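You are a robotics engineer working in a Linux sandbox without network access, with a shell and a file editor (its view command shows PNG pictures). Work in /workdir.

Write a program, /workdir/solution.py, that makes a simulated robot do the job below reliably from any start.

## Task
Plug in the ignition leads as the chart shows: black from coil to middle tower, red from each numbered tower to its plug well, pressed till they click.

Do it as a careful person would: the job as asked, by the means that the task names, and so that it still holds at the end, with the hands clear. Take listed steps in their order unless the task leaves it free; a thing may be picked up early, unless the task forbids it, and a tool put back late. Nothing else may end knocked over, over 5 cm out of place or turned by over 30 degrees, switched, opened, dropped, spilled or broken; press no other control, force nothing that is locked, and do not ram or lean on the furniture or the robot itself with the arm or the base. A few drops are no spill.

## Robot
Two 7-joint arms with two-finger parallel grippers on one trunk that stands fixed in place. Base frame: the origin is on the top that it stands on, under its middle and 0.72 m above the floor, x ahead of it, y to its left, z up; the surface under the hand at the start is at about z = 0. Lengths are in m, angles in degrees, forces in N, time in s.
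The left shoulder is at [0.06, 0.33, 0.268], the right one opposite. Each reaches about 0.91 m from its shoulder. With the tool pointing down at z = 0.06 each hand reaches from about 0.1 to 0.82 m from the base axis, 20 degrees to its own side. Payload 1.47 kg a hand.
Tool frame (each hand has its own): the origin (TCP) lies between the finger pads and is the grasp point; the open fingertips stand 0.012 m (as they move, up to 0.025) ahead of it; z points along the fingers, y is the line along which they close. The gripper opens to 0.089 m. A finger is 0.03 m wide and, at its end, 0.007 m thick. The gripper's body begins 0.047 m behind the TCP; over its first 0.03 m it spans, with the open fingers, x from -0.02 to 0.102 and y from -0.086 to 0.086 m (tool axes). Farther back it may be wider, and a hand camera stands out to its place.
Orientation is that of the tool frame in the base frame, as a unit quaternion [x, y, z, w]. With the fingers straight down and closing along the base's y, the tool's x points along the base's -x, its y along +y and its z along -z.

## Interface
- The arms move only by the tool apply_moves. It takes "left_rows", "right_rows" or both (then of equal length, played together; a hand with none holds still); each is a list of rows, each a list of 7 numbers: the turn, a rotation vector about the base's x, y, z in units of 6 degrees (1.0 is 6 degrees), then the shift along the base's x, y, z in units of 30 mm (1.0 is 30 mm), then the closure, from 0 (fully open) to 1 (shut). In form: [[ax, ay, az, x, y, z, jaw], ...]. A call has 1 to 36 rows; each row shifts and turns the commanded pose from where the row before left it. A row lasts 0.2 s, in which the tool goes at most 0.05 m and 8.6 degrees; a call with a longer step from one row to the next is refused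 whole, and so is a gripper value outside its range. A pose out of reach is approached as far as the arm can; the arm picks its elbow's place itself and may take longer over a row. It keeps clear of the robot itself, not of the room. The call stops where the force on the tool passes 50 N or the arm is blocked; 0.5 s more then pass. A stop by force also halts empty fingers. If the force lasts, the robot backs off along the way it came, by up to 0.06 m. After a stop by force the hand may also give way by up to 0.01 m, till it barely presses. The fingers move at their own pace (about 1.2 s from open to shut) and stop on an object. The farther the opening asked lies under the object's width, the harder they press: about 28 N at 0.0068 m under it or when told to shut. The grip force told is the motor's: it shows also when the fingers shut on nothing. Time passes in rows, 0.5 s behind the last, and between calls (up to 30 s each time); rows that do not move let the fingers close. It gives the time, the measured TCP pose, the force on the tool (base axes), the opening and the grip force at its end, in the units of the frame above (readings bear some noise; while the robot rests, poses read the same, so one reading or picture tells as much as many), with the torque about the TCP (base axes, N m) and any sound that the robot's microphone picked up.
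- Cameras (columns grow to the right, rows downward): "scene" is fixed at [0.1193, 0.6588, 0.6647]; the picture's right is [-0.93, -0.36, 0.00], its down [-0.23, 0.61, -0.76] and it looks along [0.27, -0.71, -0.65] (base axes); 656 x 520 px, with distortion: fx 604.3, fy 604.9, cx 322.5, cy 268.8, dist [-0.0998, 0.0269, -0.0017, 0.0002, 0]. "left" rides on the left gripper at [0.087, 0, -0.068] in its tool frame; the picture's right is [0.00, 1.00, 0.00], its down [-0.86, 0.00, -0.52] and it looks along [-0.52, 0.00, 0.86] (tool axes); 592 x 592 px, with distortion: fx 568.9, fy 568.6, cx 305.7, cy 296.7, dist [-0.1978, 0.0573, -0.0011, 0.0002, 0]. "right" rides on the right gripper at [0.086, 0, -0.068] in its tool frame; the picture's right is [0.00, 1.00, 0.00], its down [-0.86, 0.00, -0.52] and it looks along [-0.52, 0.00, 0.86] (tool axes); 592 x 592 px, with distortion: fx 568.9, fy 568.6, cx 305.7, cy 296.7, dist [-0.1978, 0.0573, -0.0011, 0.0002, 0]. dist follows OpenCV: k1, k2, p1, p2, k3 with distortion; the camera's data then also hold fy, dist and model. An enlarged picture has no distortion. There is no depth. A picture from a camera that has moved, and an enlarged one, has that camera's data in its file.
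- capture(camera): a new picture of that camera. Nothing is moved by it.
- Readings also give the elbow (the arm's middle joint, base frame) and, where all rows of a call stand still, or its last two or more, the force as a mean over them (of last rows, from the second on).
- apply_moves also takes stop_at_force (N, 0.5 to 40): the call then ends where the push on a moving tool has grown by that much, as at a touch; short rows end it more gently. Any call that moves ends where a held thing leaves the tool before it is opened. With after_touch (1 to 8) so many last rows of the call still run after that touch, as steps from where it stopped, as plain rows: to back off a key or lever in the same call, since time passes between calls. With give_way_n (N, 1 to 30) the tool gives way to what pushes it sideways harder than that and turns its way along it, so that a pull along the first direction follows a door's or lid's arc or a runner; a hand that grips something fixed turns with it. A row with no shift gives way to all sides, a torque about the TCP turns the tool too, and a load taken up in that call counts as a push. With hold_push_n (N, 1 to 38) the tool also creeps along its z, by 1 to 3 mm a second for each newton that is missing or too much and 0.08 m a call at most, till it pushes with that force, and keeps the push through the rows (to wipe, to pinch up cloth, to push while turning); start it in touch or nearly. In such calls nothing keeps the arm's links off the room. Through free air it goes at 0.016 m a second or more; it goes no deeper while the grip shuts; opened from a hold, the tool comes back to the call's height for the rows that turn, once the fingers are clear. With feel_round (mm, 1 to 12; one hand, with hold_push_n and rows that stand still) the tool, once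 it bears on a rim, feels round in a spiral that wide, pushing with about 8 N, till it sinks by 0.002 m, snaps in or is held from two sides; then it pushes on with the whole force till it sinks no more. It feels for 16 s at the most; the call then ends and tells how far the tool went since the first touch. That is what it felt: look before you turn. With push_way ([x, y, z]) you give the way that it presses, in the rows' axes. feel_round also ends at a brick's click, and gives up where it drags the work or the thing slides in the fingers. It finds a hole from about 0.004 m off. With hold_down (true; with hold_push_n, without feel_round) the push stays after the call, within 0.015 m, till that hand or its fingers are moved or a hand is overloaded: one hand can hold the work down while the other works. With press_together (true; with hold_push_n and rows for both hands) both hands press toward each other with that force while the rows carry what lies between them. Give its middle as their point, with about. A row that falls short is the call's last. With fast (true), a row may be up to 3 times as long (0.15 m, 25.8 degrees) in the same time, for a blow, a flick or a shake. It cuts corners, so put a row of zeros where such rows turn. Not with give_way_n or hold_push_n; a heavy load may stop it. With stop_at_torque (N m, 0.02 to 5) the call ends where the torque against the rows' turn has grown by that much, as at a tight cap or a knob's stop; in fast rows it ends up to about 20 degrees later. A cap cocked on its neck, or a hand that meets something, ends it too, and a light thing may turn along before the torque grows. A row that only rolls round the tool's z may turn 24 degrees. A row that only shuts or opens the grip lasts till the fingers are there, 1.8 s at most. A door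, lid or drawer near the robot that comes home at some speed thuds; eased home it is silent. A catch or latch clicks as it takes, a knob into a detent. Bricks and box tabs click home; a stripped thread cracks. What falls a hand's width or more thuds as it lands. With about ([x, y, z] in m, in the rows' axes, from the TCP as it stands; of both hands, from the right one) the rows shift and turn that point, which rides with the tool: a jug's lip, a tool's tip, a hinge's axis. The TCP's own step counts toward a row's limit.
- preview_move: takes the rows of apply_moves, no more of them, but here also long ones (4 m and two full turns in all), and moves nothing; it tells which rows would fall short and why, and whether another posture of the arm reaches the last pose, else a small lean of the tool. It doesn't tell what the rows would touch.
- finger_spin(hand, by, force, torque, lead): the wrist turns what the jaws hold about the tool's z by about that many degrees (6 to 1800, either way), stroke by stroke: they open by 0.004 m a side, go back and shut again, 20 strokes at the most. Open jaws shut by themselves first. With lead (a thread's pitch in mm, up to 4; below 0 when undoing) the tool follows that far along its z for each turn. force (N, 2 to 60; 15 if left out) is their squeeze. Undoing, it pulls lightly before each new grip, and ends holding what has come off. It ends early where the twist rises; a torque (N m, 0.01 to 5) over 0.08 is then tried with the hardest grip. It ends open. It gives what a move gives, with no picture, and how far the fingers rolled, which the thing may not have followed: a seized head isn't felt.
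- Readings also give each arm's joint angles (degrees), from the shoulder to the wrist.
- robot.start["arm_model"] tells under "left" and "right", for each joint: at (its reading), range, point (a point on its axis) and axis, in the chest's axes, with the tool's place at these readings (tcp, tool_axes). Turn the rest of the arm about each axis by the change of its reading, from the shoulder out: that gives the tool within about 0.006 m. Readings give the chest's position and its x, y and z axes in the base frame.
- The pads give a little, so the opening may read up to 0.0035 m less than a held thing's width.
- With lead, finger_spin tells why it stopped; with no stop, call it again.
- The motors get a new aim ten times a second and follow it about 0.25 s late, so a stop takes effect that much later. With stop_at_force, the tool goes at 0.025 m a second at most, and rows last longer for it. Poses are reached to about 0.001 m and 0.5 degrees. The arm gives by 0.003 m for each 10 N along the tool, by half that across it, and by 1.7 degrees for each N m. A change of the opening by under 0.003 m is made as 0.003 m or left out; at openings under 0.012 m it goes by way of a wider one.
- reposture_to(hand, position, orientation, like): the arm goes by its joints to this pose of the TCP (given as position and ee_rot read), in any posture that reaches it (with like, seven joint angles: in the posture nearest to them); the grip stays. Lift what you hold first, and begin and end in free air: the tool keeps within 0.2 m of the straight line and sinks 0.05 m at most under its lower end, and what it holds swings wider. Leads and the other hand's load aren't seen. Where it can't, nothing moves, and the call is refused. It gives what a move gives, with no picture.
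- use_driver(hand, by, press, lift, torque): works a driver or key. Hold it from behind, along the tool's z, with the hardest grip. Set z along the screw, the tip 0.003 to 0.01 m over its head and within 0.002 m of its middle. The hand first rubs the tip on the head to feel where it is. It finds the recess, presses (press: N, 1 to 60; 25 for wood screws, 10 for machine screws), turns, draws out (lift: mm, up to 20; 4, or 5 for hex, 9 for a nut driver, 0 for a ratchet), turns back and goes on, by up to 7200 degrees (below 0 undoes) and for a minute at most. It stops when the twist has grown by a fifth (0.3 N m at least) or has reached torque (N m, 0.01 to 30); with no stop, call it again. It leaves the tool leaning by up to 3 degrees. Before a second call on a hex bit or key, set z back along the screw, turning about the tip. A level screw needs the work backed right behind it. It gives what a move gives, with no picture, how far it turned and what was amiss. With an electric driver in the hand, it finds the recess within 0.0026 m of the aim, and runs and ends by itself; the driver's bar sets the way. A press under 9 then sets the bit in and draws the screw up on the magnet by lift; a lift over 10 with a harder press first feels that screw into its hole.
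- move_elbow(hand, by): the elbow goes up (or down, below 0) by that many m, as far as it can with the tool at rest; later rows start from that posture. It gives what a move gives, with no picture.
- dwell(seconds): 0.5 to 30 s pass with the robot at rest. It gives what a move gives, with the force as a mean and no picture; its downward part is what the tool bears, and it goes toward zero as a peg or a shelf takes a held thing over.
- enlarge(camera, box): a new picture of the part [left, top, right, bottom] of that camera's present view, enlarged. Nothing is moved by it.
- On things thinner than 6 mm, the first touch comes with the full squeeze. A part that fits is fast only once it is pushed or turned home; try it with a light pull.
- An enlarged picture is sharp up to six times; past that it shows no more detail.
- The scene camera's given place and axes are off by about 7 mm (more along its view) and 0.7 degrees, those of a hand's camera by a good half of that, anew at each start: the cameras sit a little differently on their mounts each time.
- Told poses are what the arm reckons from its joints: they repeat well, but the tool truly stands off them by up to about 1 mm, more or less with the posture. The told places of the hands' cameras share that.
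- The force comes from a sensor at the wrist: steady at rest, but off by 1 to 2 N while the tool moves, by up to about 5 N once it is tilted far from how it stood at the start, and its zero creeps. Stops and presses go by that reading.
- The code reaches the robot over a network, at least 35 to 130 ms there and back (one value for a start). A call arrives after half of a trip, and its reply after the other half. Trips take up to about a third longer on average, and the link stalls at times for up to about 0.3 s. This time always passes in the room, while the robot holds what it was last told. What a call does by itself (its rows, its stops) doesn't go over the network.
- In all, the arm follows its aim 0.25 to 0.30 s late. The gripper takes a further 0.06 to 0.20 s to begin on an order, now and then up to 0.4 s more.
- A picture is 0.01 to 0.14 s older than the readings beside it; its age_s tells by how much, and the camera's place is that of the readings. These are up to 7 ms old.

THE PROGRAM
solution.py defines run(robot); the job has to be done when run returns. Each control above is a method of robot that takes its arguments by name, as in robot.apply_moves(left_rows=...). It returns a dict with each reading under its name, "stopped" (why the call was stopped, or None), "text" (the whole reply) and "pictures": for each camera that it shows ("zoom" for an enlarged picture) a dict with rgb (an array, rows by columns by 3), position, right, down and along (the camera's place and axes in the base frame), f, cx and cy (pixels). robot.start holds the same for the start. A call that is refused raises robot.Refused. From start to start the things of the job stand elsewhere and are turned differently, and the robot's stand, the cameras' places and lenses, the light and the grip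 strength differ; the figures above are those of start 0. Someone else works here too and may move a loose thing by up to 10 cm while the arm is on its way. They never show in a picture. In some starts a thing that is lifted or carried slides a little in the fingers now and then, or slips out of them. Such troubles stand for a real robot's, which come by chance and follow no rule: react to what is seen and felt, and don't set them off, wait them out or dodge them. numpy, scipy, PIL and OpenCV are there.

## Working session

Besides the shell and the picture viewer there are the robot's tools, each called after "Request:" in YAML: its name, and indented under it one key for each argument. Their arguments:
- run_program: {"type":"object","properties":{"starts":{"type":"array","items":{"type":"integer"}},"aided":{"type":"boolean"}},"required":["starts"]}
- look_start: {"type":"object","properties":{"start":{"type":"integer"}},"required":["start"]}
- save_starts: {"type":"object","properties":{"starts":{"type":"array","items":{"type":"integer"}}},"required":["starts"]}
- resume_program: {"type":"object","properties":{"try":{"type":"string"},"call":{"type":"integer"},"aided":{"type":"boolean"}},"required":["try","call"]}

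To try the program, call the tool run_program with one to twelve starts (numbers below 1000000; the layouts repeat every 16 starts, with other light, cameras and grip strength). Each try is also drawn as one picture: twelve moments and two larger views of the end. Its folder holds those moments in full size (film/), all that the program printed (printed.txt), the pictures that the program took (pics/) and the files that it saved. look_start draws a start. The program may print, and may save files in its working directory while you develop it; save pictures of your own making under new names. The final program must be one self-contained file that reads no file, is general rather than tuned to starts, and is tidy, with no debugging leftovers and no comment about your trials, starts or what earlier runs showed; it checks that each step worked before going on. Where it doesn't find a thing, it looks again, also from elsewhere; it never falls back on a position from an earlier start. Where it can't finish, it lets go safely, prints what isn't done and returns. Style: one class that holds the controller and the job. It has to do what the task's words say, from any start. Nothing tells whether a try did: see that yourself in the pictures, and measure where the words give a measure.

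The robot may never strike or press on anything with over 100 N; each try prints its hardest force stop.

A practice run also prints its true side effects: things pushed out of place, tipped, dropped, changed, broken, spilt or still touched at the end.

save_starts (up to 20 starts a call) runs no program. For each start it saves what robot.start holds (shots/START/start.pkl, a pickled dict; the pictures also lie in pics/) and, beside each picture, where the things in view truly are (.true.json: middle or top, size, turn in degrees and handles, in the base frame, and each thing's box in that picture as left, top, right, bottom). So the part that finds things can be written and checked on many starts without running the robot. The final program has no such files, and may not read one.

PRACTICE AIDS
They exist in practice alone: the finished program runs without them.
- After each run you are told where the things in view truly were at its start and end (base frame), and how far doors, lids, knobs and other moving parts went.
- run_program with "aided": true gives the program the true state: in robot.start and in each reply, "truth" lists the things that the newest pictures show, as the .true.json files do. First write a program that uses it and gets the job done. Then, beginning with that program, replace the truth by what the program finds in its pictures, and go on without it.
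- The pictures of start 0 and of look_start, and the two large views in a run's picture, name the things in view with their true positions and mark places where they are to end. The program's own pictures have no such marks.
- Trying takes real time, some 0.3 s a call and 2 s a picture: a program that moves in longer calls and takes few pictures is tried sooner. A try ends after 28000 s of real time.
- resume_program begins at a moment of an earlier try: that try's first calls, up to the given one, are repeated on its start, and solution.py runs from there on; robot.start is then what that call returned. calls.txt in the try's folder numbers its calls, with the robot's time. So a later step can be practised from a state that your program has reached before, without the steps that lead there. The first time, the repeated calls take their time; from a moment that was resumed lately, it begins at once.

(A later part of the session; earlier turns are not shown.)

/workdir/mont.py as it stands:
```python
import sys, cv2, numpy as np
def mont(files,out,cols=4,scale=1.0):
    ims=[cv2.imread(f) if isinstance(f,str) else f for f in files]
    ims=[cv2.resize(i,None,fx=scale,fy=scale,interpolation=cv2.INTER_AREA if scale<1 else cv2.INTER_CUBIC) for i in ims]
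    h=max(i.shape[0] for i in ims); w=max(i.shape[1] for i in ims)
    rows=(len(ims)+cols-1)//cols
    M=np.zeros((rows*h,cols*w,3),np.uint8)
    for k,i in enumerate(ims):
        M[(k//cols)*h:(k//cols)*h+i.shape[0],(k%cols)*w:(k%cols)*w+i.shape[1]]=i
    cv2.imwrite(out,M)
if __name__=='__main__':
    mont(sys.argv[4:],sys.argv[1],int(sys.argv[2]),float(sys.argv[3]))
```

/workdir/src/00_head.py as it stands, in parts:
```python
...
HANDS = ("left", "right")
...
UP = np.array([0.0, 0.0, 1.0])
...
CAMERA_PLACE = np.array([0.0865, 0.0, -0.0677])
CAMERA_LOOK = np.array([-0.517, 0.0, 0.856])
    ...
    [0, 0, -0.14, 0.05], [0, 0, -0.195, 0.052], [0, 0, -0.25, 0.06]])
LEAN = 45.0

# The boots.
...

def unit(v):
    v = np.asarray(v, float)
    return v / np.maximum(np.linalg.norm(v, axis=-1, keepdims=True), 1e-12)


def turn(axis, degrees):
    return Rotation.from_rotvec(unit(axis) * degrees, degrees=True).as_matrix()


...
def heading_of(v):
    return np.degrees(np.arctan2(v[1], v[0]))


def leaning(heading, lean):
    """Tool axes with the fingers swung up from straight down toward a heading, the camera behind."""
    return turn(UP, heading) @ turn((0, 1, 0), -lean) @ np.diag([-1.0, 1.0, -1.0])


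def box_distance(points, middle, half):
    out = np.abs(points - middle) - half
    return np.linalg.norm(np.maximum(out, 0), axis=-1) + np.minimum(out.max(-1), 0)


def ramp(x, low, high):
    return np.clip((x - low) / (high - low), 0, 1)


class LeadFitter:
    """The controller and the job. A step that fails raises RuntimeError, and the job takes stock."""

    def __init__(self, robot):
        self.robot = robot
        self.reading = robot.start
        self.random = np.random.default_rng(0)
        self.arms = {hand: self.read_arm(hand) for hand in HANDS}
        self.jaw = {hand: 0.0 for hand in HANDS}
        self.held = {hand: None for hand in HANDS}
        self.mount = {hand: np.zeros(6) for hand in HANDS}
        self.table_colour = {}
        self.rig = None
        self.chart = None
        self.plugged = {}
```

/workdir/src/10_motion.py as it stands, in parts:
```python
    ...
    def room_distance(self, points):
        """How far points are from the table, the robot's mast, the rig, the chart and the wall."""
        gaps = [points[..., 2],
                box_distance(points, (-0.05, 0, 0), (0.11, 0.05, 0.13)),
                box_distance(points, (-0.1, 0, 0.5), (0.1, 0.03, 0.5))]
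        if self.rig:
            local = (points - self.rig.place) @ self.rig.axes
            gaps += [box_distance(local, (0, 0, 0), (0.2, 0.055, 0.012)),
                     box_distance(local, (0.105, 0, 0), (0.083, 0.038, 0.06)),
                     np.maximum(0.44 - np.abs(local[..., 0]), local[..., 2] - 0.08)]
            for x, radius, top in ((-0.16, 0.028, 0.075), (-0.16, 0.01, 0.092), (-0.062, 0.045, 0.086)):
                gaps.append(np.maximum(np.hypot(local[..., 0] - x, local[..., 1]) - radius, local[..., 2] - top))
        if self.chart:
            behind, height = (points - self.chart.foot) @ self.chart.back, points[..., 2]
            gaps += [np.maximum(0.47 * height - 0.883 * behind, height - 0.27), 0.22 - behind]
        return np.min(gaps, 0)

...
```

View /workdir/v/a.jpg

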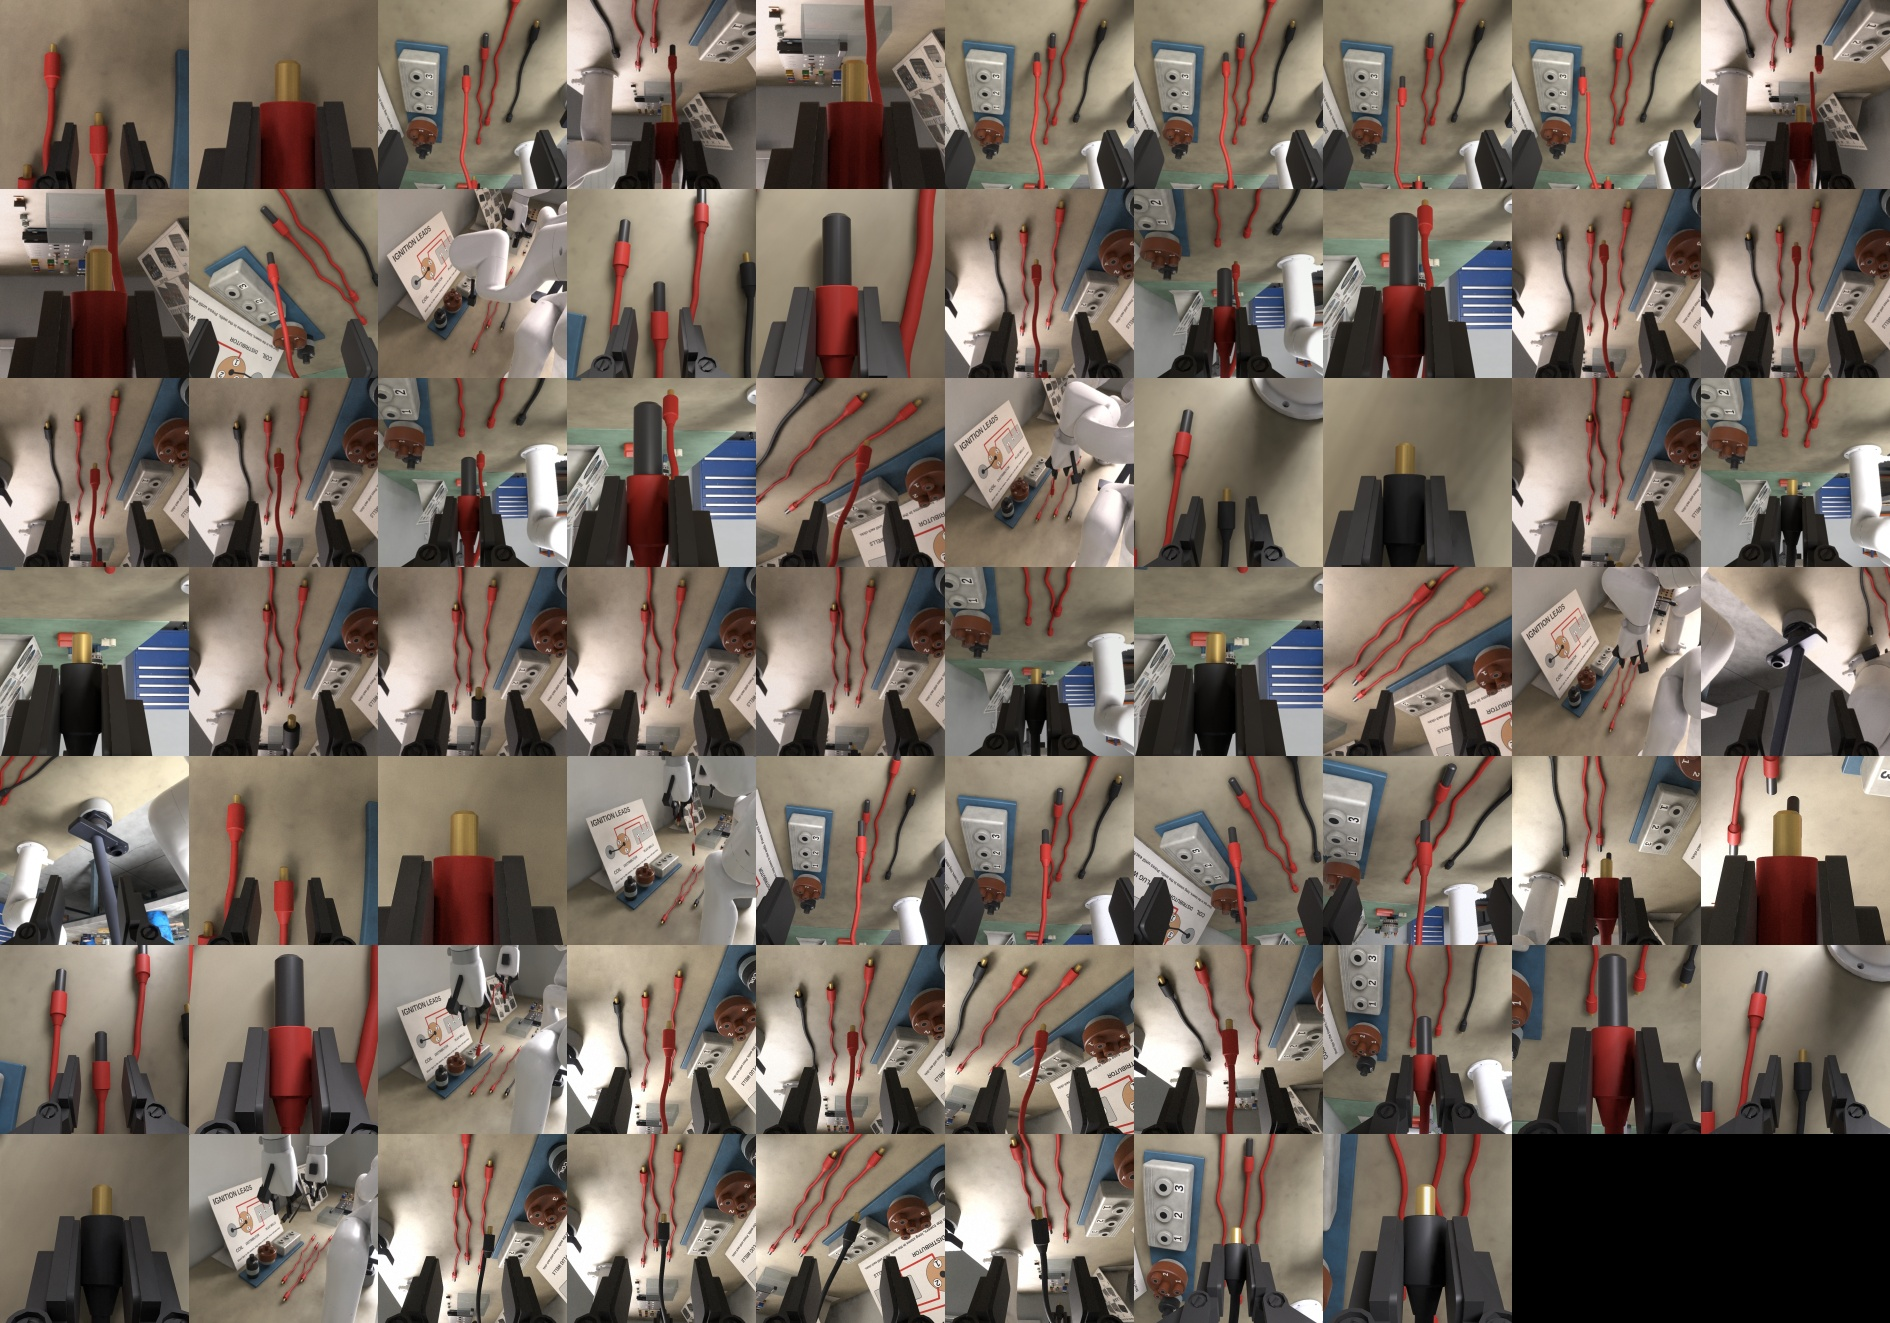

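```bash
cd /workdir && cat > src/20_camera.py <<'E'
    # ------------------------------------------------------------------ pictures

    def view_of(self, hand, picture):
        """A picture with its camera's data, and the part of it that the fingers leave free."""
        axes = np.array([picture["right"], picture["down"], picture["along"]]).T
        view = Record(hand=hand, colour=np.log(picture["rgb"].astype(np.float32) + 6),
                      place=np.array(picture["position"]), axes=Rotation.from_matrix(axes).as_matrix(),
                      focal=np.array([picture["f"], picture.get("fy", picture["f"])]),
                      centre=np.array([picture["cx"], picture["cy"]]),
                      lens=picture.get("dist", np.zeros(5)), layers=None)
        view.free = np.ones(view.colour.shape[:2], np.float32)
        place, tool = self.pose(hand)
        for side in (1, -1):
            corners = (FINGER_CORNERS + [0, self.reading[hand + "_width"] / 2, 0]) * [1, side, 1]
            outline = cv2.convexHull(self.project(view, place + corners @ tool.T).astype(np.int32))
            cv2.fillConvexPoly(view.free, outline, 0)
        return view

    def look(self, hand, box=None):
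        if box is None:
            return self.view_of(hand, self.robot.capture(camera=hand)["pictures"][hand])
        return self.view_of(hand, self.robot.enlarge(camera=hand, box=box)["pictures"]["zoom"])

    def camera(self, view, mounts=None):
        """Where the camera truly was: as told, but for the way it sits on its mount."""
        mount = (mounts or self.mount)[view.hand]
        return view.place + view.axes @ mount[:3], view.axes @ Rotation.from_rotvec(mount[3:]).as_matrix()

    def project(self, view, points, mounts=None):
        place, axes = self.camera(view, mounts)
        local = (points - place) @ axes
        depth = np.maximum(local[..., 2], 1e-3)
        x, y = local[..., 0] / depth, local[..., 1] / depth
        k1, k2, p1, p2 = view.lens[:4]
        square = np.minimum(x * x + y * y, 1)
        scale = 1 + k1 * square + k2 * square ** 2 + np.clip(2 * (p1 * y + p2 * x), -0.1, 0.1)
        return np.stack([x * scale + p2 * square, y * scale + p1 * square], -1) * view.focal + view.centre

    def sample(self, view, layer, points):
        return read_pixels(layer, self.project(view, points))

    def layers(self, view):
        """How red, brass, dark, brown and blue each pixel is, judged against the table's colour."""
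        if view.layers is None:
            colour = cv2.GaussianBlur(view.colour, (0, 0), 0.7)
            red, green, blue = np.moveaxis(colour - self.table_colour[view.hand], -1, 0)
            redness, warmth = red - green, green - blue
            shade = colour[..., 1] - cv2.blur(cv2.dilate(colour[..., 1], np.ones((41, 41))), (81, 81))
            plain = ramp(redness, 0.45, 0.2)
            view.layers = {
                "red": ramp(redness, 0.25, 0.6),
                "brass": ramp(warmth, 0.1, 0.3) * ramp(redness - warmth, 0.2, 0),
                "dark": ramp(shade + 2 * np.minimum(warmth, 0), -0.35, -0.75) * ramp(warmth, 0.25, 0.05) * plain,
                "brown": ramp(redness, 0.2, 0.4),
                "blue": ramp(redness + warmth, -0.35, -0.65)}
        return view.layers

    def table_map(self, views, name, height):
        """A layer of the views, drawn on the table's grid as if it all lay at one height."""
        points = TABLE_GRID + height * UP
        seen = sum(self.sample(view, view.free, points) for view in views)
        shown = sum(self.sample(view, self.layers(view)[name] * view.free, points) for view in views)
        return shown / np.maximum(seen, 1)

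    @staticmethod
    def looking_at(target, distance, heading, lean):
        axes = leaning(heading, lean)
        return target - axes @ (CAMERA_PLACE + distance * CAMERA_LOOK), axes

E
cat > src/30_rig.py <<'E'
    # ------------------------------------------------------------------ the rig and the chart

    def socket(self, name, rig=None):
        rig = rig or self.rig
        return rig.place + rig.axes @ SOCKETS[name].place

    def spot_rig(self, views):
        """The rig's rough pose, from the brown cap and the blue base around it, or None."""
        reach = np.arange(-15, 16) * GRID_STEP
        radius = np.hypot(*np.meshgrid(reach, reach))
        disc = (radius < 0.042) / np.sum(radius < 0.042)
        blue = self.table_map(views, "blue", 0.012)
        fit = cv2.filter2D(self.table_map(views, "brown", 0.07), -1, disc) * ramp(cv2.blur(blue, (45, 45)), 0, 0.1)
        if fit.max() < 0.6:
            return None
        cap = TABLE_GRID[np.unravel_index(fit.argmax(), fit.shape)]
        around = TABLE_GRID[blue > 0.5] - cap
        offset = np.array(SOCKETS["middle tower"].place) * [1, 1, 0]
        cover = [ramp(box_distance(around @ turn(UP, heading), -offset, (0.2, 0.055, 1)), 0.01, -0.005).sum()
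                 for heading in range(360)]
        axes = turn(UP, np.argmax(cover))
        return Record(place=cap - axes @ offset, axes=axes)

    def find_mouth(self, view, guess, within):
        """The pixel at the middle of the rings that make a socket's mouth, or None if it is hidden."""
        step, ring, slack = 0.0003, 28, int(within / 0.0003)
        reach = np.arange(-ring - slack, ring + slack + 1) * step
        patch = guess + np.stack([*np.meshgrid(reach, reach), np.zeros((len(reach),) * 2)], -1)
        if self.sample(view, view.free, patch[slack:-slack:4, slack:-slack:4]).min() < 1:
            return None
        grey = cv2.GaussianBlur(self.sample(view, view.colour, patch).mean(-1), (0, 0), 1)
        slopes = [cv2.Sobel(grey, -1, *order) for order in ((1, 0), (0, 1))]
        strength = np.hypot(*slopes) + 0.3
        x, y = np.meshgrid(*[np.arange(-ring, ring + 1) * step] * 2)
        distance, score = np.hypot(x, y) + 1e-9, 0
        for radius in np.arange(0.0036, 0.0072, 0.0004):
            band = np.exp(-0.5 * ((distance - radius) / step) ** 2)
            score += sum(cv2.filter2D(slope / strength, -1, band / band.sum() * way / distance)
                         for slope, way in zip(slopes, (x, y))) ** 2
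        score = cv2.resize(score[ring:-ring, ring:-ring], None, fx=5, fy=5, interpolation=cv2.INTER_CUBIC)
        row, column = (np.array(np.unravel_index(score.argmax(), score.shape)) - 2) / 5 - slack
        self.last_score = score.max()
        if score.max() < 0.25 or max(abs(row), abs(column)) > slack - 0.5:
            return None
        return self.project(view, guess + np.array([column, row, 0]) * step)

    def fit_rig(self, views, rig, calibrate=False):
        """The rig's pose by its sockets, or None. With `calibrate`, the cameras' mounts are fitted too."""
        def unpack(values):
            mounts = dict(zip(HANDS, values[3:].reshape(2, 6))) if calibrate else self.mount
            return Record(place=np.r_[values[:2], 0], axes=turn(UP, np.degrees(values[2]))), mounts

        def misses(values):
            pose, mounts = unpack(values)
            return np.array([self.project(view, self.socket(name, pose), mounts) - pixel
                             for view, name, pixel in mouths])

        def residuals(values):
            return np.r_[misses(values).ravel(), values[3:] / np.resize([0.004] * 3 + [0.008] * 3, len(values) - 3)]

        values = np.r_[rig.place[:2], np.radians(heading_of(rig.axes[:, 0]))]
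        if calibrate:
            values = np.r_[values, self.mount["left"], self.mount["right"]]
        for within in (0.014, 0.007, 0.003):
            mouths = [(view, name, self.find_mouth(view, self.socket(name, rig), within))
                      for view in views for name in SOCKETS if name not in self.plugged]
            mouths = [mouth for mouth in mouths if mouth[2] is not None]
            if len(mouths) < 2:
                return None
            for loss in ("soft_l1", "cauchy"):
                values = least_squares(residuals, values, loss=loss, f_scale=2, x_scale=0.001).x
            rig, self.mount = unpack(values)
        agreeing = np.linalg.norm(misses(values), axis=1) < 3
        self.last_misses = misses(values), mouths
        return rig if agreeing.sum() >= max(2, 0.7 * len(mouths)) else None

E
python3 - <<'E'
import re
p='/workdir/src/00_head.py'; s=open(p).read()
s=s.replace('''LEAN = 45.0
''','''FINGER_CORNERS = np.array([  # y counts from the pad
    [x, y, z] for x in (-0.015, 0.015)
    for y, z in ((0, 0.025), (0.008, 0.025), (0.015, 0.011), (0.035, -0.022), (0, -0.022))])
LEAN = 45.0
''')
s=s.replace('''

def unit(v):''','''
GRID_STEP = 0.003
TABLE_GRID = np.stack(np.meshgrid(np.arange(0, 0.75, GRID_STEP), np.arange(-0.54, 0.54, GRID_STEP), 0), -1)[:, :, 0]


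def unit(v):''',1)
s=s.replace('''

class LeadFitter:''','''

def read_pixels(image, pixels):
    """The image at any array of pixel positions; zero outside it."""
    flat = np.clip(pixels, -9, 9999).astype(np.float32).reshape(-1, pixels.shape[-2], 2)
    return cv2.remap(image, flat, None, cv2.INTER_LINEAR).reshape(pixels.shape[:-1] + image.shape[2:])


class LeadFitter:''',1)
open(p,'w').write(s)
E
cat > off.py <<'E'
"""offline harness"""
import pickle,glob,time,sys
for f in sorted(glob.glob('src/[0-9]*.py')): pass
exec(compile(''.join(open(f).read() for f in sorted(glob.glob('src/[0-9]*.py'))),'all','exec'))
from mont import mont
np.set_printoptions(suppress=True,linewidth=200,precision=2)
class Fake:
    def __init__(s,n): s.start=pickle.load(open('shots/%d/start.pkl'%n,'rb'))
def load(f,n=0):
    L=pickle.load(open(f,'rb')); s=LeadFitter(Fake(n))
    for l in L:
        s.reading=l['read']; l['view']=s.view_of(l['cam'],l['pic'])
    return s,L
def bgr(l): return l['pic']['rgb'][...,::-1].copy()
def table_colour(s,L):
    for h in HANDS:
        V=[l['view'] for l in L if l['cam']==h and l['tag'] in('boot','pre','survey')]
        s.table_colour[h]=np.median(np.vstack([v.colour[v.free>0] - v.colour[v.free>0][:,1:2] for v in V]),0)
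def true_boots(T):
    out=[];C=[(np.array(c),t['name']) for t in T if 'corners' in t and 'lead' in t['name'] for c in t['corners'][:2]]
    for t in T:
        if 'boot' in t['name'] and C:
            c=np.array(t['centre']); e,n=min(C,key=lambda e:np.linalg.norm(e[0]-c))
            if np.linalg.norm(e-c)>.04: continue
            d=unit(c-e); k='long' if 'long' in t['name'] else 'black' if 'coil' in n else 'short'
            out.append(Record(kind=k,place=c+d*(.003 if k=='long' else .0115),axis=d))
    return out
E
cat > t_rig.py <<'E'
from off import *
M={}
for n in (1,4,6,9,11,12,13,14):
    s,L=load('data/cal%d.pkl'%n,n); table_colour(s,L)
    T=[t for l in L for t in l['truth'] if 'rig' in t['name']][0]
    t0=time.time(); V=[l['view'] for l in L if l['tag'] in('start','survey')]
    r=s.spot_rig(V); err=lambda r:((r.place[:2]-T['centre'][:2])*1000,round(heading_of(r.axes[:,0])-T['yaw'],2))
    V=[l['view'] for l in L if l['tag'] in('start','survey','rig')]; t1=time.time()
    q=s.fit_rig(V,r,True); m,mo=s.last_misses; m=np.linalg.norm(m,axis=1)
    print(n,err(r),q and err(q),len(m),np.percentile(m,[50,90,100]),s.mount['left']*1000,s.mount['right']*1000,'%.1f %.1f'%(t1-t0,time.time()-t1)); M[n]=(s.mount,q)
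pickle.dump(M,open('data/mounts.pkl','wb'))
E
python3 t_rig.py
```

```text
Traceback (most recent call last):
  File "/workdir/t_rig.py", line 9, in <module>
    q=s.fit_rig(V,r,True); m,mo=s.last_misses; m=np.linalg.norm(m,axis=1)
  File "all", line 500, in fit_rig
AttributeError: 'NoneType' object has no attribute 'place'
```

```bash
cd /workdir && cat > t_lay.py <<'E'
from off import *
ims=[]
for n,k in ((1,2),(1,13),(6,2),(6,7),(13,9),(9,7),(12,2),(11,13),(14,2),(13,13)):
    s,L=load('data/cal%d.pkl'%n,n); table_colour(s,L); l=L[k]; y=s.layers(l['view'])
    ims+=[bgr(l),(np.dstack([np.maximum(y['dark'],0),np.maximum(y['brass'],y['blue']*.5),np.maximum(y['red'],y['brown']*.5)])*255*(.3+.7*l['view'].free[...,None])).astype(np.uint8)]
    print(n,s.table_colour)
mont(ims,'v/a.jpg',6,.5)
E
python3 t_lay.py
```

```text
1 {'left': array([ 0.11,  0.  , -0.24], dtype=float32), 'right': array([ 0.14,  0.  , -0.26], dtype=float32)}
1 {'left': array([ 0.11,  0.  , -0.24], dtype=float32), 'right': array([ 0.14,  0.  , -0.26], dtype=float32)}
6 {'left': array([ 0.1 ,  0.  , -0.18], dtype=float32), 'right': array([ 0.11,  0.  , -0.16], dtype=float32)}
6 {'left': array([ 0.1 ,  0.  , -0.18], dtype=float32), 'right': array([ 0.11,  0.  , -0.16], dtype=float32)}
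13 {'left': array([ 0.04,  0.  , -0.19], dtype=float32), 'right': array([ 0.1 ,  0.  , -0.23], dtype=float32)}
9 {'left': array([ 0.11,  0.  , -0.21], dtype=float32), 'right': array([ 0.08,  0.  , -0.16], dtype=float32)}
12 {'left': array([ 0.09,  0.  , -0.24], dtype=float32), 'right': array([ 0.07,  0.  , -0.13], dtype=float32)}
11 {'left': array([ 0.1,  0. , -0.2], dtype=float32), 'right': array([ 0.06,  0.  , -0.16], dtype=float32)}
14 {'left': array([ 0.05,  0.  , -0.16], dtype=float32), 'right': array([ 0.07,  0.  , -0.14], dtype=float32)}
13 {'left': array([ 0.04,  0.  , -0.19], dtype=float32), 'right': array([ 0.1 ,  0.  , -0.23], dtype=float32)}
```

View /workdir/v/a.jpg

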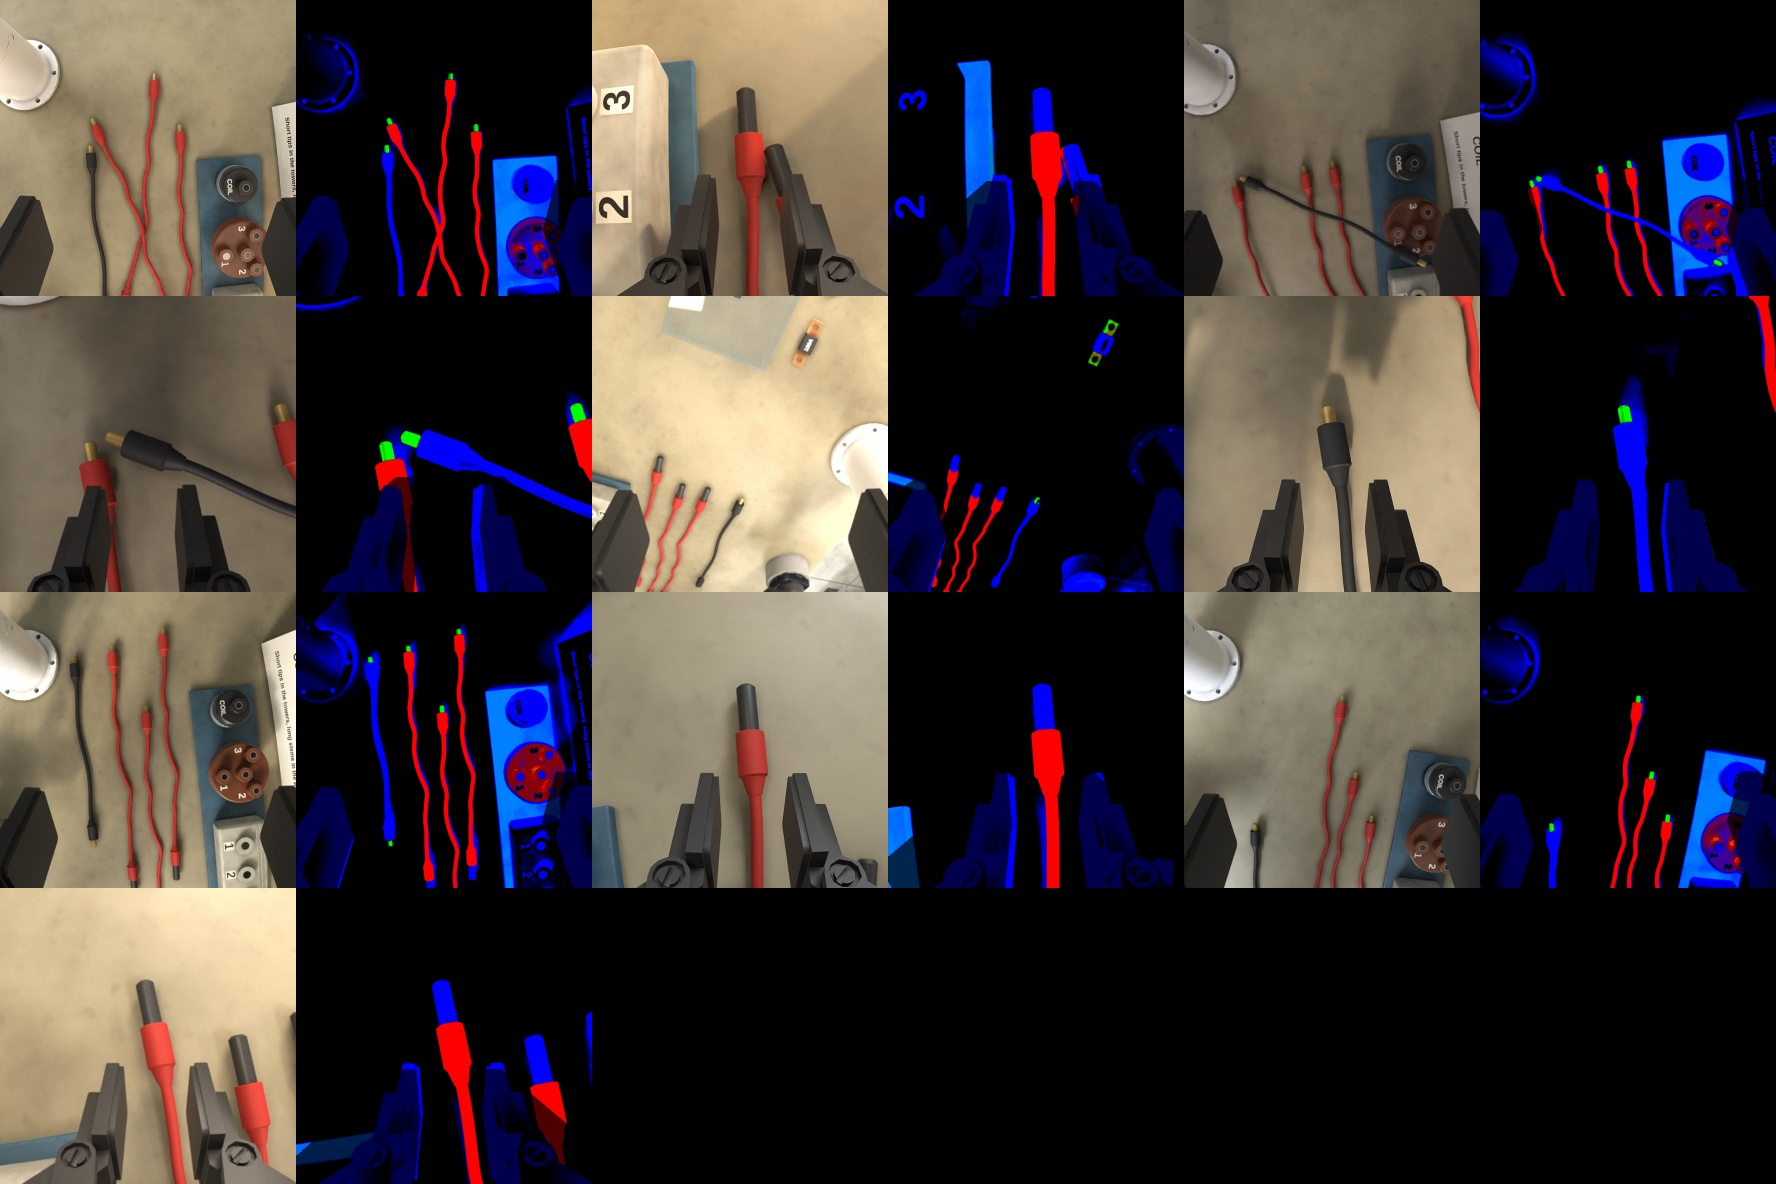

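```bash
cd /workdir && cat > rep.py <<'E'
import re
def rep(f,a,b,n=1):
    import glob
    p=glob.glob('/workdir/src/%s*'%f)[0]; s=open(p).read()
    assert s.count(a)>=1,('missing',a[:60]); assert n!=1 or s.count(a)==1,('many',a[:60])
    open(p,'w').write(s.replace(a,b))
def setdef(f,name,text):
    """replace method/function `name` (with its decorator) by text"""
    import glob
    p=glob.glob('/workdir/src/%s*'%f)[0]; L=open(p).read().split('\n')
    i=[k for k,l in enumerate(L) if re.match(r'(    )?def %s\('%name,l)]; assert len(i)==1,(name,i); i=i[0]
    ind=len(L[i])-len(L[i].lstrip()); j=i+1
    while j<len(L) and (not L[j].strip() or len(L[j])-len(L[j].lstrip())>ind): j+=1
    while not L[j-1].strip(): j-=1
    if L[i-1].strip().startswith('@'): i-=1
    new=text.strip('\n').split('\n') if text.strip() else []
    if not new: j+=1
    open(p,'w').write('\n'.join(L[:i]+new+L[j:]))
E
python3 - <<'E'
import sys; sys.path.insert(0,'/workdir')
from rep import *
setdef('30','spot_rig','''
    def spot_rig(self, views):
        """The rig's rough pose, from its blue base around the coil, the cap and the cover, or None."""
        blue = self.table_map(views, "blue", 0.012)
        reach = np.arange(-75, 76) * GRID_STEP
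        around = np.stack(np.meshgrid(reach, reach, 0), -1)[:, :, 0]
        best, rig = 0.008 / GRID_STEP ** 2, None
        for heading in range(0, 360, 2):
            local = around @ turn(UP, heading)
            pattern = np.where(box_distance(local, *RIG_BASE) < 0, 1.0, -1.0) - 2 * (rig_parts_distance(local) < 0)
            fit = cv2.filter2D(blue, -1, pattern, borderType=cv2.BORDER_CONSTANT)
            if fit.max() > best:
                best = fit.max()
                rig = Record(place=TABLE_GRID[np.unravel_index(fit.argmax(), fit.shape)], axes=turn(UP, heading))
        return rig
''')
setdef('20','table_map','''
    def table_map(self, views, name, height):
        """A layer of the views, drawn on the table's grid as if it all lay at one height."""
        return np.max([self.sample(view, self.layers(view)[name] * view.free, TABLE_GRID + height * UP)
                       for view in views], 0)
''')
rep('20','''                "brown": ramp(redness, 0.2, 0.4),\n''','')
rep('20','dark, brown and blue','dark and blue')
rep('20','''            cv2.fillConvexPoly(view.free, outline, 0)
''','''            cv2.fillConvexPoly(view.free, outline, 0)
''')
rep('00','''
GRID_STEP''','''RIG_BASE = ((0, 0, 0), (0.2, 0.055, 0.012))

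GRID_STEP''')
rep('00','''def ramp(''','''def rig_parts_distance(local):
    """How far points in the rig's frame are from the plug cover, the coil and the distributor."""
    gaps = [box_distance(local, (0.105, 0, 0), (0.083, 0.038, 0.06))]
    for x, radius, top in ((-0.16, 0.028, 0.075), (-0.16, 0.01, 0.092), (-0.062, 0.045, 0.086)):
        gaps.append(np.maximum(np.hypot(local[..., 0] - x, local[..., 1]) - radius, local[..., 2] - top))
    return np.min(gaps, 0)


def ramp(''')
rep('10','''            gaps += [box_distance(local, (0, 0, 0), (0.2, 0.055, 0.012)),
                     box_distance(local, (0.105, 0, 0), (0.083, 0.038, 0.06)),
                     np.maximum(0.44 - np.abs(local[..., 0]), local[..., 2] - 0.08)]
            for x, radius, top in ((-0.16, 0.028, 0.075), (-0.16, 0.01, 0.092), (-0.062, 0.045, 0.086)):
                gaps.append(np.maximum(np.hypot(local[..., 0] - x, local[..., 1]) - radius, local[..., 2] - top))
''','''            gaps += [box_distance(local, *RIG_BASE), rig_parts_distance(local),
                     np.maximum(0.44 - np.abs(local[..., 0]), local[..., 2] - 0.08)]
''')
setdef('00','read_pixels','''
def read_pixels(image, pixels):
    """The image at any array of pixel positions; zero outside it."""
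    count = pixels.size // 2
    rows = np.resize(np.clip(pixels, -9, 9999).astype(np.float32), (count // 512 + 1, 512, 2))
    values = cv2.remap(image, rows, None, cv2.INTER_LINEAR).reshape(-1, *image.shape[2:])
    return values[:count].reshape(pixels.shape[:-1] + image.shape[2:])
''')
E
python3 t_rig.py
```

```text
1 (array([-5., -2.]), np.float64(-2.0)) (array([-0.08, -0.45]), np.float64(-0.69)) 53 [0.69 1.48 2.77] [-1.27  2.03  4.47  5.29 -4.63  2.21] [-1.93  2.19  1.24 -7.61 -1.98 13.16] 1.3 3.5Traceback (most recent call last):
  File "/workdir/t_rig.py", line 9, in <module>
    q=s.fit_rig(V,r,True); m,mo=s.last_misses; m=np.linalg.norm(m,axis=1)
  File "all", line 503, in fit_rig
AttributeError: 'NoneType' object has no attribute 'place'
```

```bash
cd /workdir && cat > t_rig.py <<'E'
from off import *
M={};ALL=[]
for n in (1,4,6,9,11,12,13,14):
    s,L=load('data/cal%d.pkl'%n,n); table_colour(s,L)
    T=[t for l in L for t in l['truth'] if 'rig' in t['name']][0]
    t0=time.time(); V=[l['view'] for l in L if l['tag'] in('start','survey','rig')]
    r=s.spot_rig(V); err=lambda r:((r.place[:2]-T['centre'][:2])*1000,float(round(heading_of(r.axes[:,0])-T['yaw'],2)))
    t1=time.time()
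    q=s.fit_rig(V,r,True); m,mo=s.last_misses; m=np.linalg.norm(m,axis=1)
    print(n,err(r),q and err(q),len(m),np.percentile(m,[50,90,100]),s.mount['left']*1000,s.mount['right']*1000,'%.1f %.1f'%(t1-t0,time.time()-t1)); M[n]=(s.mount,q)
    for v in V: v.colour=v.layers=v.free=None
    ALL.append((s,q,mo))
pickle.dump(M,open('data/mounts.pkl','wb'))
names=list(SOCKETS)
def f(x):
    H=x[:24].reshape(8,3); out=[H[:,:2].sum(0)*1e4,[(H[:,1]*[SOCKETS[k].place[0] for k in names]).sum()*1e5]]
    for i,(s,q,mo) in enumerate(ALL):
        y=x[24+15*i:39+15*i]; A=turn(UP,np.degrees(y[2]))@q.axes; c=q.place+[y[0],y[1],0]; mt={'left':s.mount['left']+y[3:9],'right':s.mount['right']+y[9:]}
        by={}
        for v,k,p in mo: by.setdefault(id(v),(v,[],[])); by[id(v)][1].append(names.index(k)); by[id(v)][2].append(p)
        P=np.array([SOCKETS[k].place for k in names])+H
        for v,ks,ps in by.values(): out.append((s.project(v,c+P[ks]@A.T,mt)-ps).ravel())
    return np.concatenate(out)
r=least_squares(f,np.zeros(24+15*len(ALL)),loss='cauchy',x_scale=.001)
print(r.x[:24].reshape(8,3)*1000,np.percentile(np.abs(r.fun),[50,90,100]))
E
python3 t_rig.py
```

```text
1 (array([-2.,  1.]), -2.0) (array([-0.09, -0.45]), -0.69) 53 [0.69 1.46 2.81] [-1.28  2.03  4.47  5.32 -4.6   2.16] [-1.92  2.18  1.24 -7.65 -2.03 13.12] 1.5 3.6
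4 (array([0., 0.]), 1.0) (array([-0.3 , -0.24]), 0.09) 39 [0.34 0.73 0.87] [-3.47 -0.33 -1.51 -0.81 -0.49 -3.5 ] [-0.39  0.48 -0.48  3.63 -0.06  0.03] 1.4 2.7
6 (array([ 0., -2.]), 1.0) (array([0.42, 0.15]), -0.2) 54 [0.49 0.76 0.85] [ 5.95 -1.51  4.79  6.56  2.68  8.79] [ 1.63  1.67 -7.6   0.31  5.58  1.7 ] 1.5 3.7
9 (array([-3.,  1.]), 1.0) (array([ 0.98, -0.87]), -0.52) 44 [0.87 2.54 6.3 ] [  2.77  -4.99   4.58 -13.96   3.12  -3.79] [ 0.67 -2.63  1.61 -2.04 -8.97  1.26] 1.5 3.4
11 (array([-3., -3.]), -0.0) (array([0.29, 0.26]), -0.02) 52 [0.41 0.65 1.2 ] [ 1.8  -4.74  3.64 -2.86  7.4   6.25] [-4.07 -0.44  3.68 -8.48  7.7  -3.99] 1.5 3.5
12 (array([2., 2.]), -0.0) (array([0.43, 0.42]), 0.24) 47 [0.28 0.42 0.76] [-1.04  2.18 -0.13 -3.6  -3.77  4.51] [-0.02 -1.02  4.1  -4.89  7.16  2.24] 1.5 3.1
13 (array([ 1., -2.]), -2.0) (array([ 0.83, -0.22]), -0.49) 49 [0.47 0.98 1.56] [ 0.73 -0.97  3.94  7.12 -2.57 -5.79] [-2.33  1.47 -1.97 -6.07  3.27  1.01] 1.5 3.3
14 (array([ 0., -1.]), 0.0) (array([ 0.89, -0.53]), 0.67) 52 [0.66 1.35 2.09] [-0.54 -0.39  1.49 -2.67  3.34 -5.4 ] [-1.1  -2.3   3.16 -8.04  8.12 -9.66] 1.5 3.6
[[ 0.07  0.01  0.9 ]
 [-0.03  0.    0.84]
 [-0.05  0.02  0.89]
 [-0.05 -0.02  0.81]
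 [ 0.02 -0.01  0.88]
 [ 0.01 -0.    0.61]
 [ 0.05 -0.01  0.56]
 [-0.01  0.02  0.58]] [0.2  0.71 7.91]
```

```bash
cd /workdir && cat > t_rig2.py <<'E'
from off import *
for n in (1,9,14):
    s,L=load('data/cal%d.pkl'%n,n); table_colour(s,L)
    LL=[l for l in L if l['tag'] in('start','survey','rig')]; V=[l['view'] for l in LL]
    q=s.fit_rig(V,s.spot_rig(V),True); m,mo=s.last_misses
    for l in LL:
        e=np.array([mm for mm,o in zip(m,mo) if o[0] is l['view']]); h=l['cam']
        R=Rotation.from_quat(l['read'][h+'_ee_rot']).as_matrix(); rel=(l['pic']['position']-l['read'][h+'_position'])@R
        if len(e): print(n,l['tag'],h,len(e),e.mean(0),e.std(0),'age',l['pic'].get('age_s'),rel*1000,l['pic']['along']@R*100,np.round(l['read'][h+'_joint angles']))
E
python3 t_rig2.py
```

```text
1 start left 5 [0.38 0.47] [0.3  0.09] age 0.041 [ 86.27  -1.2  -67.77] [-51.6    0.12  85.66] [  50.  -16.  -24.  122.   -7.   73. -151.]
1 start right 3 [-0.11 -0.26] [0.15 0.06] age 0.032 [ 86.8   -0.19 -67.5 ] [-51.57   0.02  85.68] [  66.  -25.  -38.  126.  -16.   74. -146.]
1 survey left 2 [ 2.51 -1.17] [0.05 0.  ] age 0.046 [ 86.72  -1.04 -67.57] [-51.71   0.02  85.59] [ 45. -18.   7. 112. -18. 110. 138.]
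1 survey right 3 [-0.17 -0.05] [0.1  0.21] age 0.047 [ 86.9   -0.19 -67.5 ] [-51.57   0.02  85.68] [  66.  -25.  -38.  127.  -16.   74. -146.]
1 rig left 8 [-0.07 -0.01] [0.26 0.23] age 0.024 [ 86.24  -0.75 -67.75] [-51.54  -0.09  85.7 ] [ 59.  33.  -2.  51. -22. 118. 130.]
1 rig left 5 [-0.21  1.19] [0.24 0.1 ] age 0.038 [ 86.34  -0.48 -67.72] [-51.94  -0.07  85.45] [ 57. -20. -12. 143. -34.  47.  77.]
1 rig left 8 [-0.4  -0.74] [0.81 0.24] age 0.038 [ 86.47  -0.66 -67.58] [-51.67  -0.06  85.63] [ 42. -19. -13. 149.   5.  37. 145.]
1 rig right 8 [-0.17  0.16] [0.07 0.05] age 0.042 [ 86.89   0.03 -67.59] [-51.69   0.22  85.6 ] [ 59.  26.  -5.  63. -21. 113. 130.]
1 rig right 6 [ 1.21 -0.38] [0.25 0.1 ] age 0.033 [ 86.75  -0.   -67.64] [-51.73  -0.07  85.58] [ 52.  -7.  -1. 131. -30.  48.  80.]
1 rig right 5 [-0.76  0.45] [0.16 0.28] age 0.046 [ 87.03  -0.1  -67.79] [-51.71   0.22  85.59] [ 40. -18. -13. 148.   7.  37. 142.]
9 start left 5 [-0.08 -0.19] [0.14 0.14] age 0.1 [ 86.2   -0.86 -67.6 ] [-51.58  -0.12  85.67] [  44.  -21.   -9.  122.   -3.   80. -144.]
9 start right 3 [ 0.18 -0.02] [0.3  0.38] age 0.095 [ 86.8  -0.4 -67.8] [-51.61  -0.06  85.65] [  65.  -26.  -38.  126.  -16.   75. -146.]
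9 survey left 1 [ 0.9  -0.27] [0. 0.] age 0.079 [ 86.48  -0.76 -67.62] [-51.74  -0.2   85.58] [ 39. -18.  12. 112. -17. 110. 137.]
9 survey right 3 [ 0.05 -0.08] [0.27 0.35] age 0.087 [ 86.8  -0.3 -67.8] [-51.62  -0.06  85.65] [  65.  -26.  -38.  126.  -16.   75. -146.]
9 rig left 1 [ 0.98 -0.27] [0. 0.] age 0.093 [ 86.53  -0.76 -67.7 ] [-51.74  -0.22  85.57] [ 39. -18.  12. 112. -17. 110. 137.]
9 rig left 5 [-0.96  0.99] [0.58 0.81] age 0.101 [ 86.39  -1.21 -67.81] [-51.91   0.32  85.47] [ 32. -13.  14. 137. -25.  44.  72.]
9 rig left 8 [ 0.33 -0.22] [0.25 0.41] age 0.076 [ 86.12  -0.83 -67.68] [-51.7   -0.06  85.61] [ 21. -13.  10. 144.  16.  37. 140.]
9 rig right 8 [-0.42  0.27] [0.24 0.74] age 0.072 [ 87.59   0.11 -67.2 ] [-51.66   0.17  85.62] [ 55.  23.  -3.  67. -23. 110. 127.]
9 rig right 6 [1.66 0.18] [0.67 0.34] age 0.097 [ 86.85  -0.11 -67.69] [-51.78   0.07  85.55] [ 53.  -8.  -6. 132. -31.  45.  76.]
9 rig right 4 [-3.47 -0.99] [1.84 0.95] age 0.069 [ 87.04   0.01 -67.59] [-51.53   0.09  85.71] [ 40. -14. -19. 144.   8.  38. 136.]
14 start left 6 [-0.46 -0.11] [0.11 0.06] age 0.04 [ 86.6  -0.6 -67.7] [-51.74   0.02  85.57] [  51.  -18.  -13.  114.   -4.   84. -141.]
14 start right 3 [0.94 0.15] [0.12 0.01] age 0.018 [ 86.8   -0.11 -67.5 ] [-51.78   0.14  85.55] [  63.  -38.  -35.  122.  -21.   90. -146.]
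14 survey left 1 [-0.63  0.74] [0. 0.] age 0.041 [ 86.09  -0.96 -67.51] [-51.63   0.02  85.64] [ 45. -18.   7. 112. -18. 110. 138.]
14 survey right 3 [0.93 0.21] [0.13 0.04] age 0.046 [ 86.8   -0.21 -67.5 ] [-51.78   0.15  85.55] [  63.  -38.  -35.  122.  -20.   90. -146.]
14 rig left 8 [0.5  0.13] [0.16 0.07] age 0.028 [ 86.62  -0.99 -67.73] [-51.73   0.16  85.58] [ 60.  40.  -6.  41. -20. 120. 127.]
14 rig left 5 [-0.23 -0.42] [0.04 0.06] age 0.023 [ 86.96  -0.7  -67.65] [-51.86   0.18  85.51] [ 56. -13. -14. 137. -33.  45.  74.]
14 rig left 5 [0.16 0.22] [0.15 0.19] age 0.02 [ 86.28  -0.96 -67.59] [-51.63   0.11  85.64] [ 44. -12. -16. 143.   8.  36. 142.]
14 rig right 8 [-0.42  0.23] [0.32 0.17] age 0.034 [ 86.88  -0.   -67.4 ] [-51.72  -0.09  85.59] [ 58.  25.  -6.  65. -22. 111. 129.]
14 rig right 6 [-0.21  0.98] [0.49 0.35] age 0.031 [ 86.78  -0.08 -67.6 ] [-51.67   0.    85.62] [ 52.  -7.  -2. 131. -30.  47.  79.]
14 rig right 7 [-0.05 -1.66] [0.14 0.31] age 0.038 [ 86.65   0.25 -67.55] [-51.74  -0.03  85.58] [ 38. -20. -12. 150.   7.  37. 141.]
```

```bash
cd /workdir && cat > t_prof.py <<'E'
from off import *
M=pickle.load(open('data/mounts.pkl','rb')); ims=[]
for n,k in ((11,7),(11,13),(12,7),(13,13),(6,8),(1,7)):
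    s,L=load('data/cal%d.pkl'%n,n); s.mount=M[n][0]; l=L[k]; v=l['view']
    B=true_boots(l['truth']); b=min(B,key=lambda b:np.linalg.norm(s.project(v,b.place)-[300,270]))
    side=unit(np.cross(b.axis,s.camera(v)[0]-b.place)); S,W=np.mgrid[.035:-.055:-.0001,-.015:.015:.0001]
    im=s.sample(v,bgr(l),b.place+S[...,None]*b.axis+W[...,None]*side).copy()
    for a in (0,.013,.03,-.026,-.036): cv2.line(im,(0,int((.035-a)/.0001)),(60,int((.035-a)/.0001)),(0,255,0),1)
    for a in (-.0085,-.004,.004,.0085): 
        for y in range(0,900,20): cv2.circle(im,(int((a+.015)/.0001),y),1,(0,255,0),-1)
    ims.append(im)
mont(ims,'v/a.jpg',6,1)
E
python3 t_prof.py
```

```text
(no output)
```

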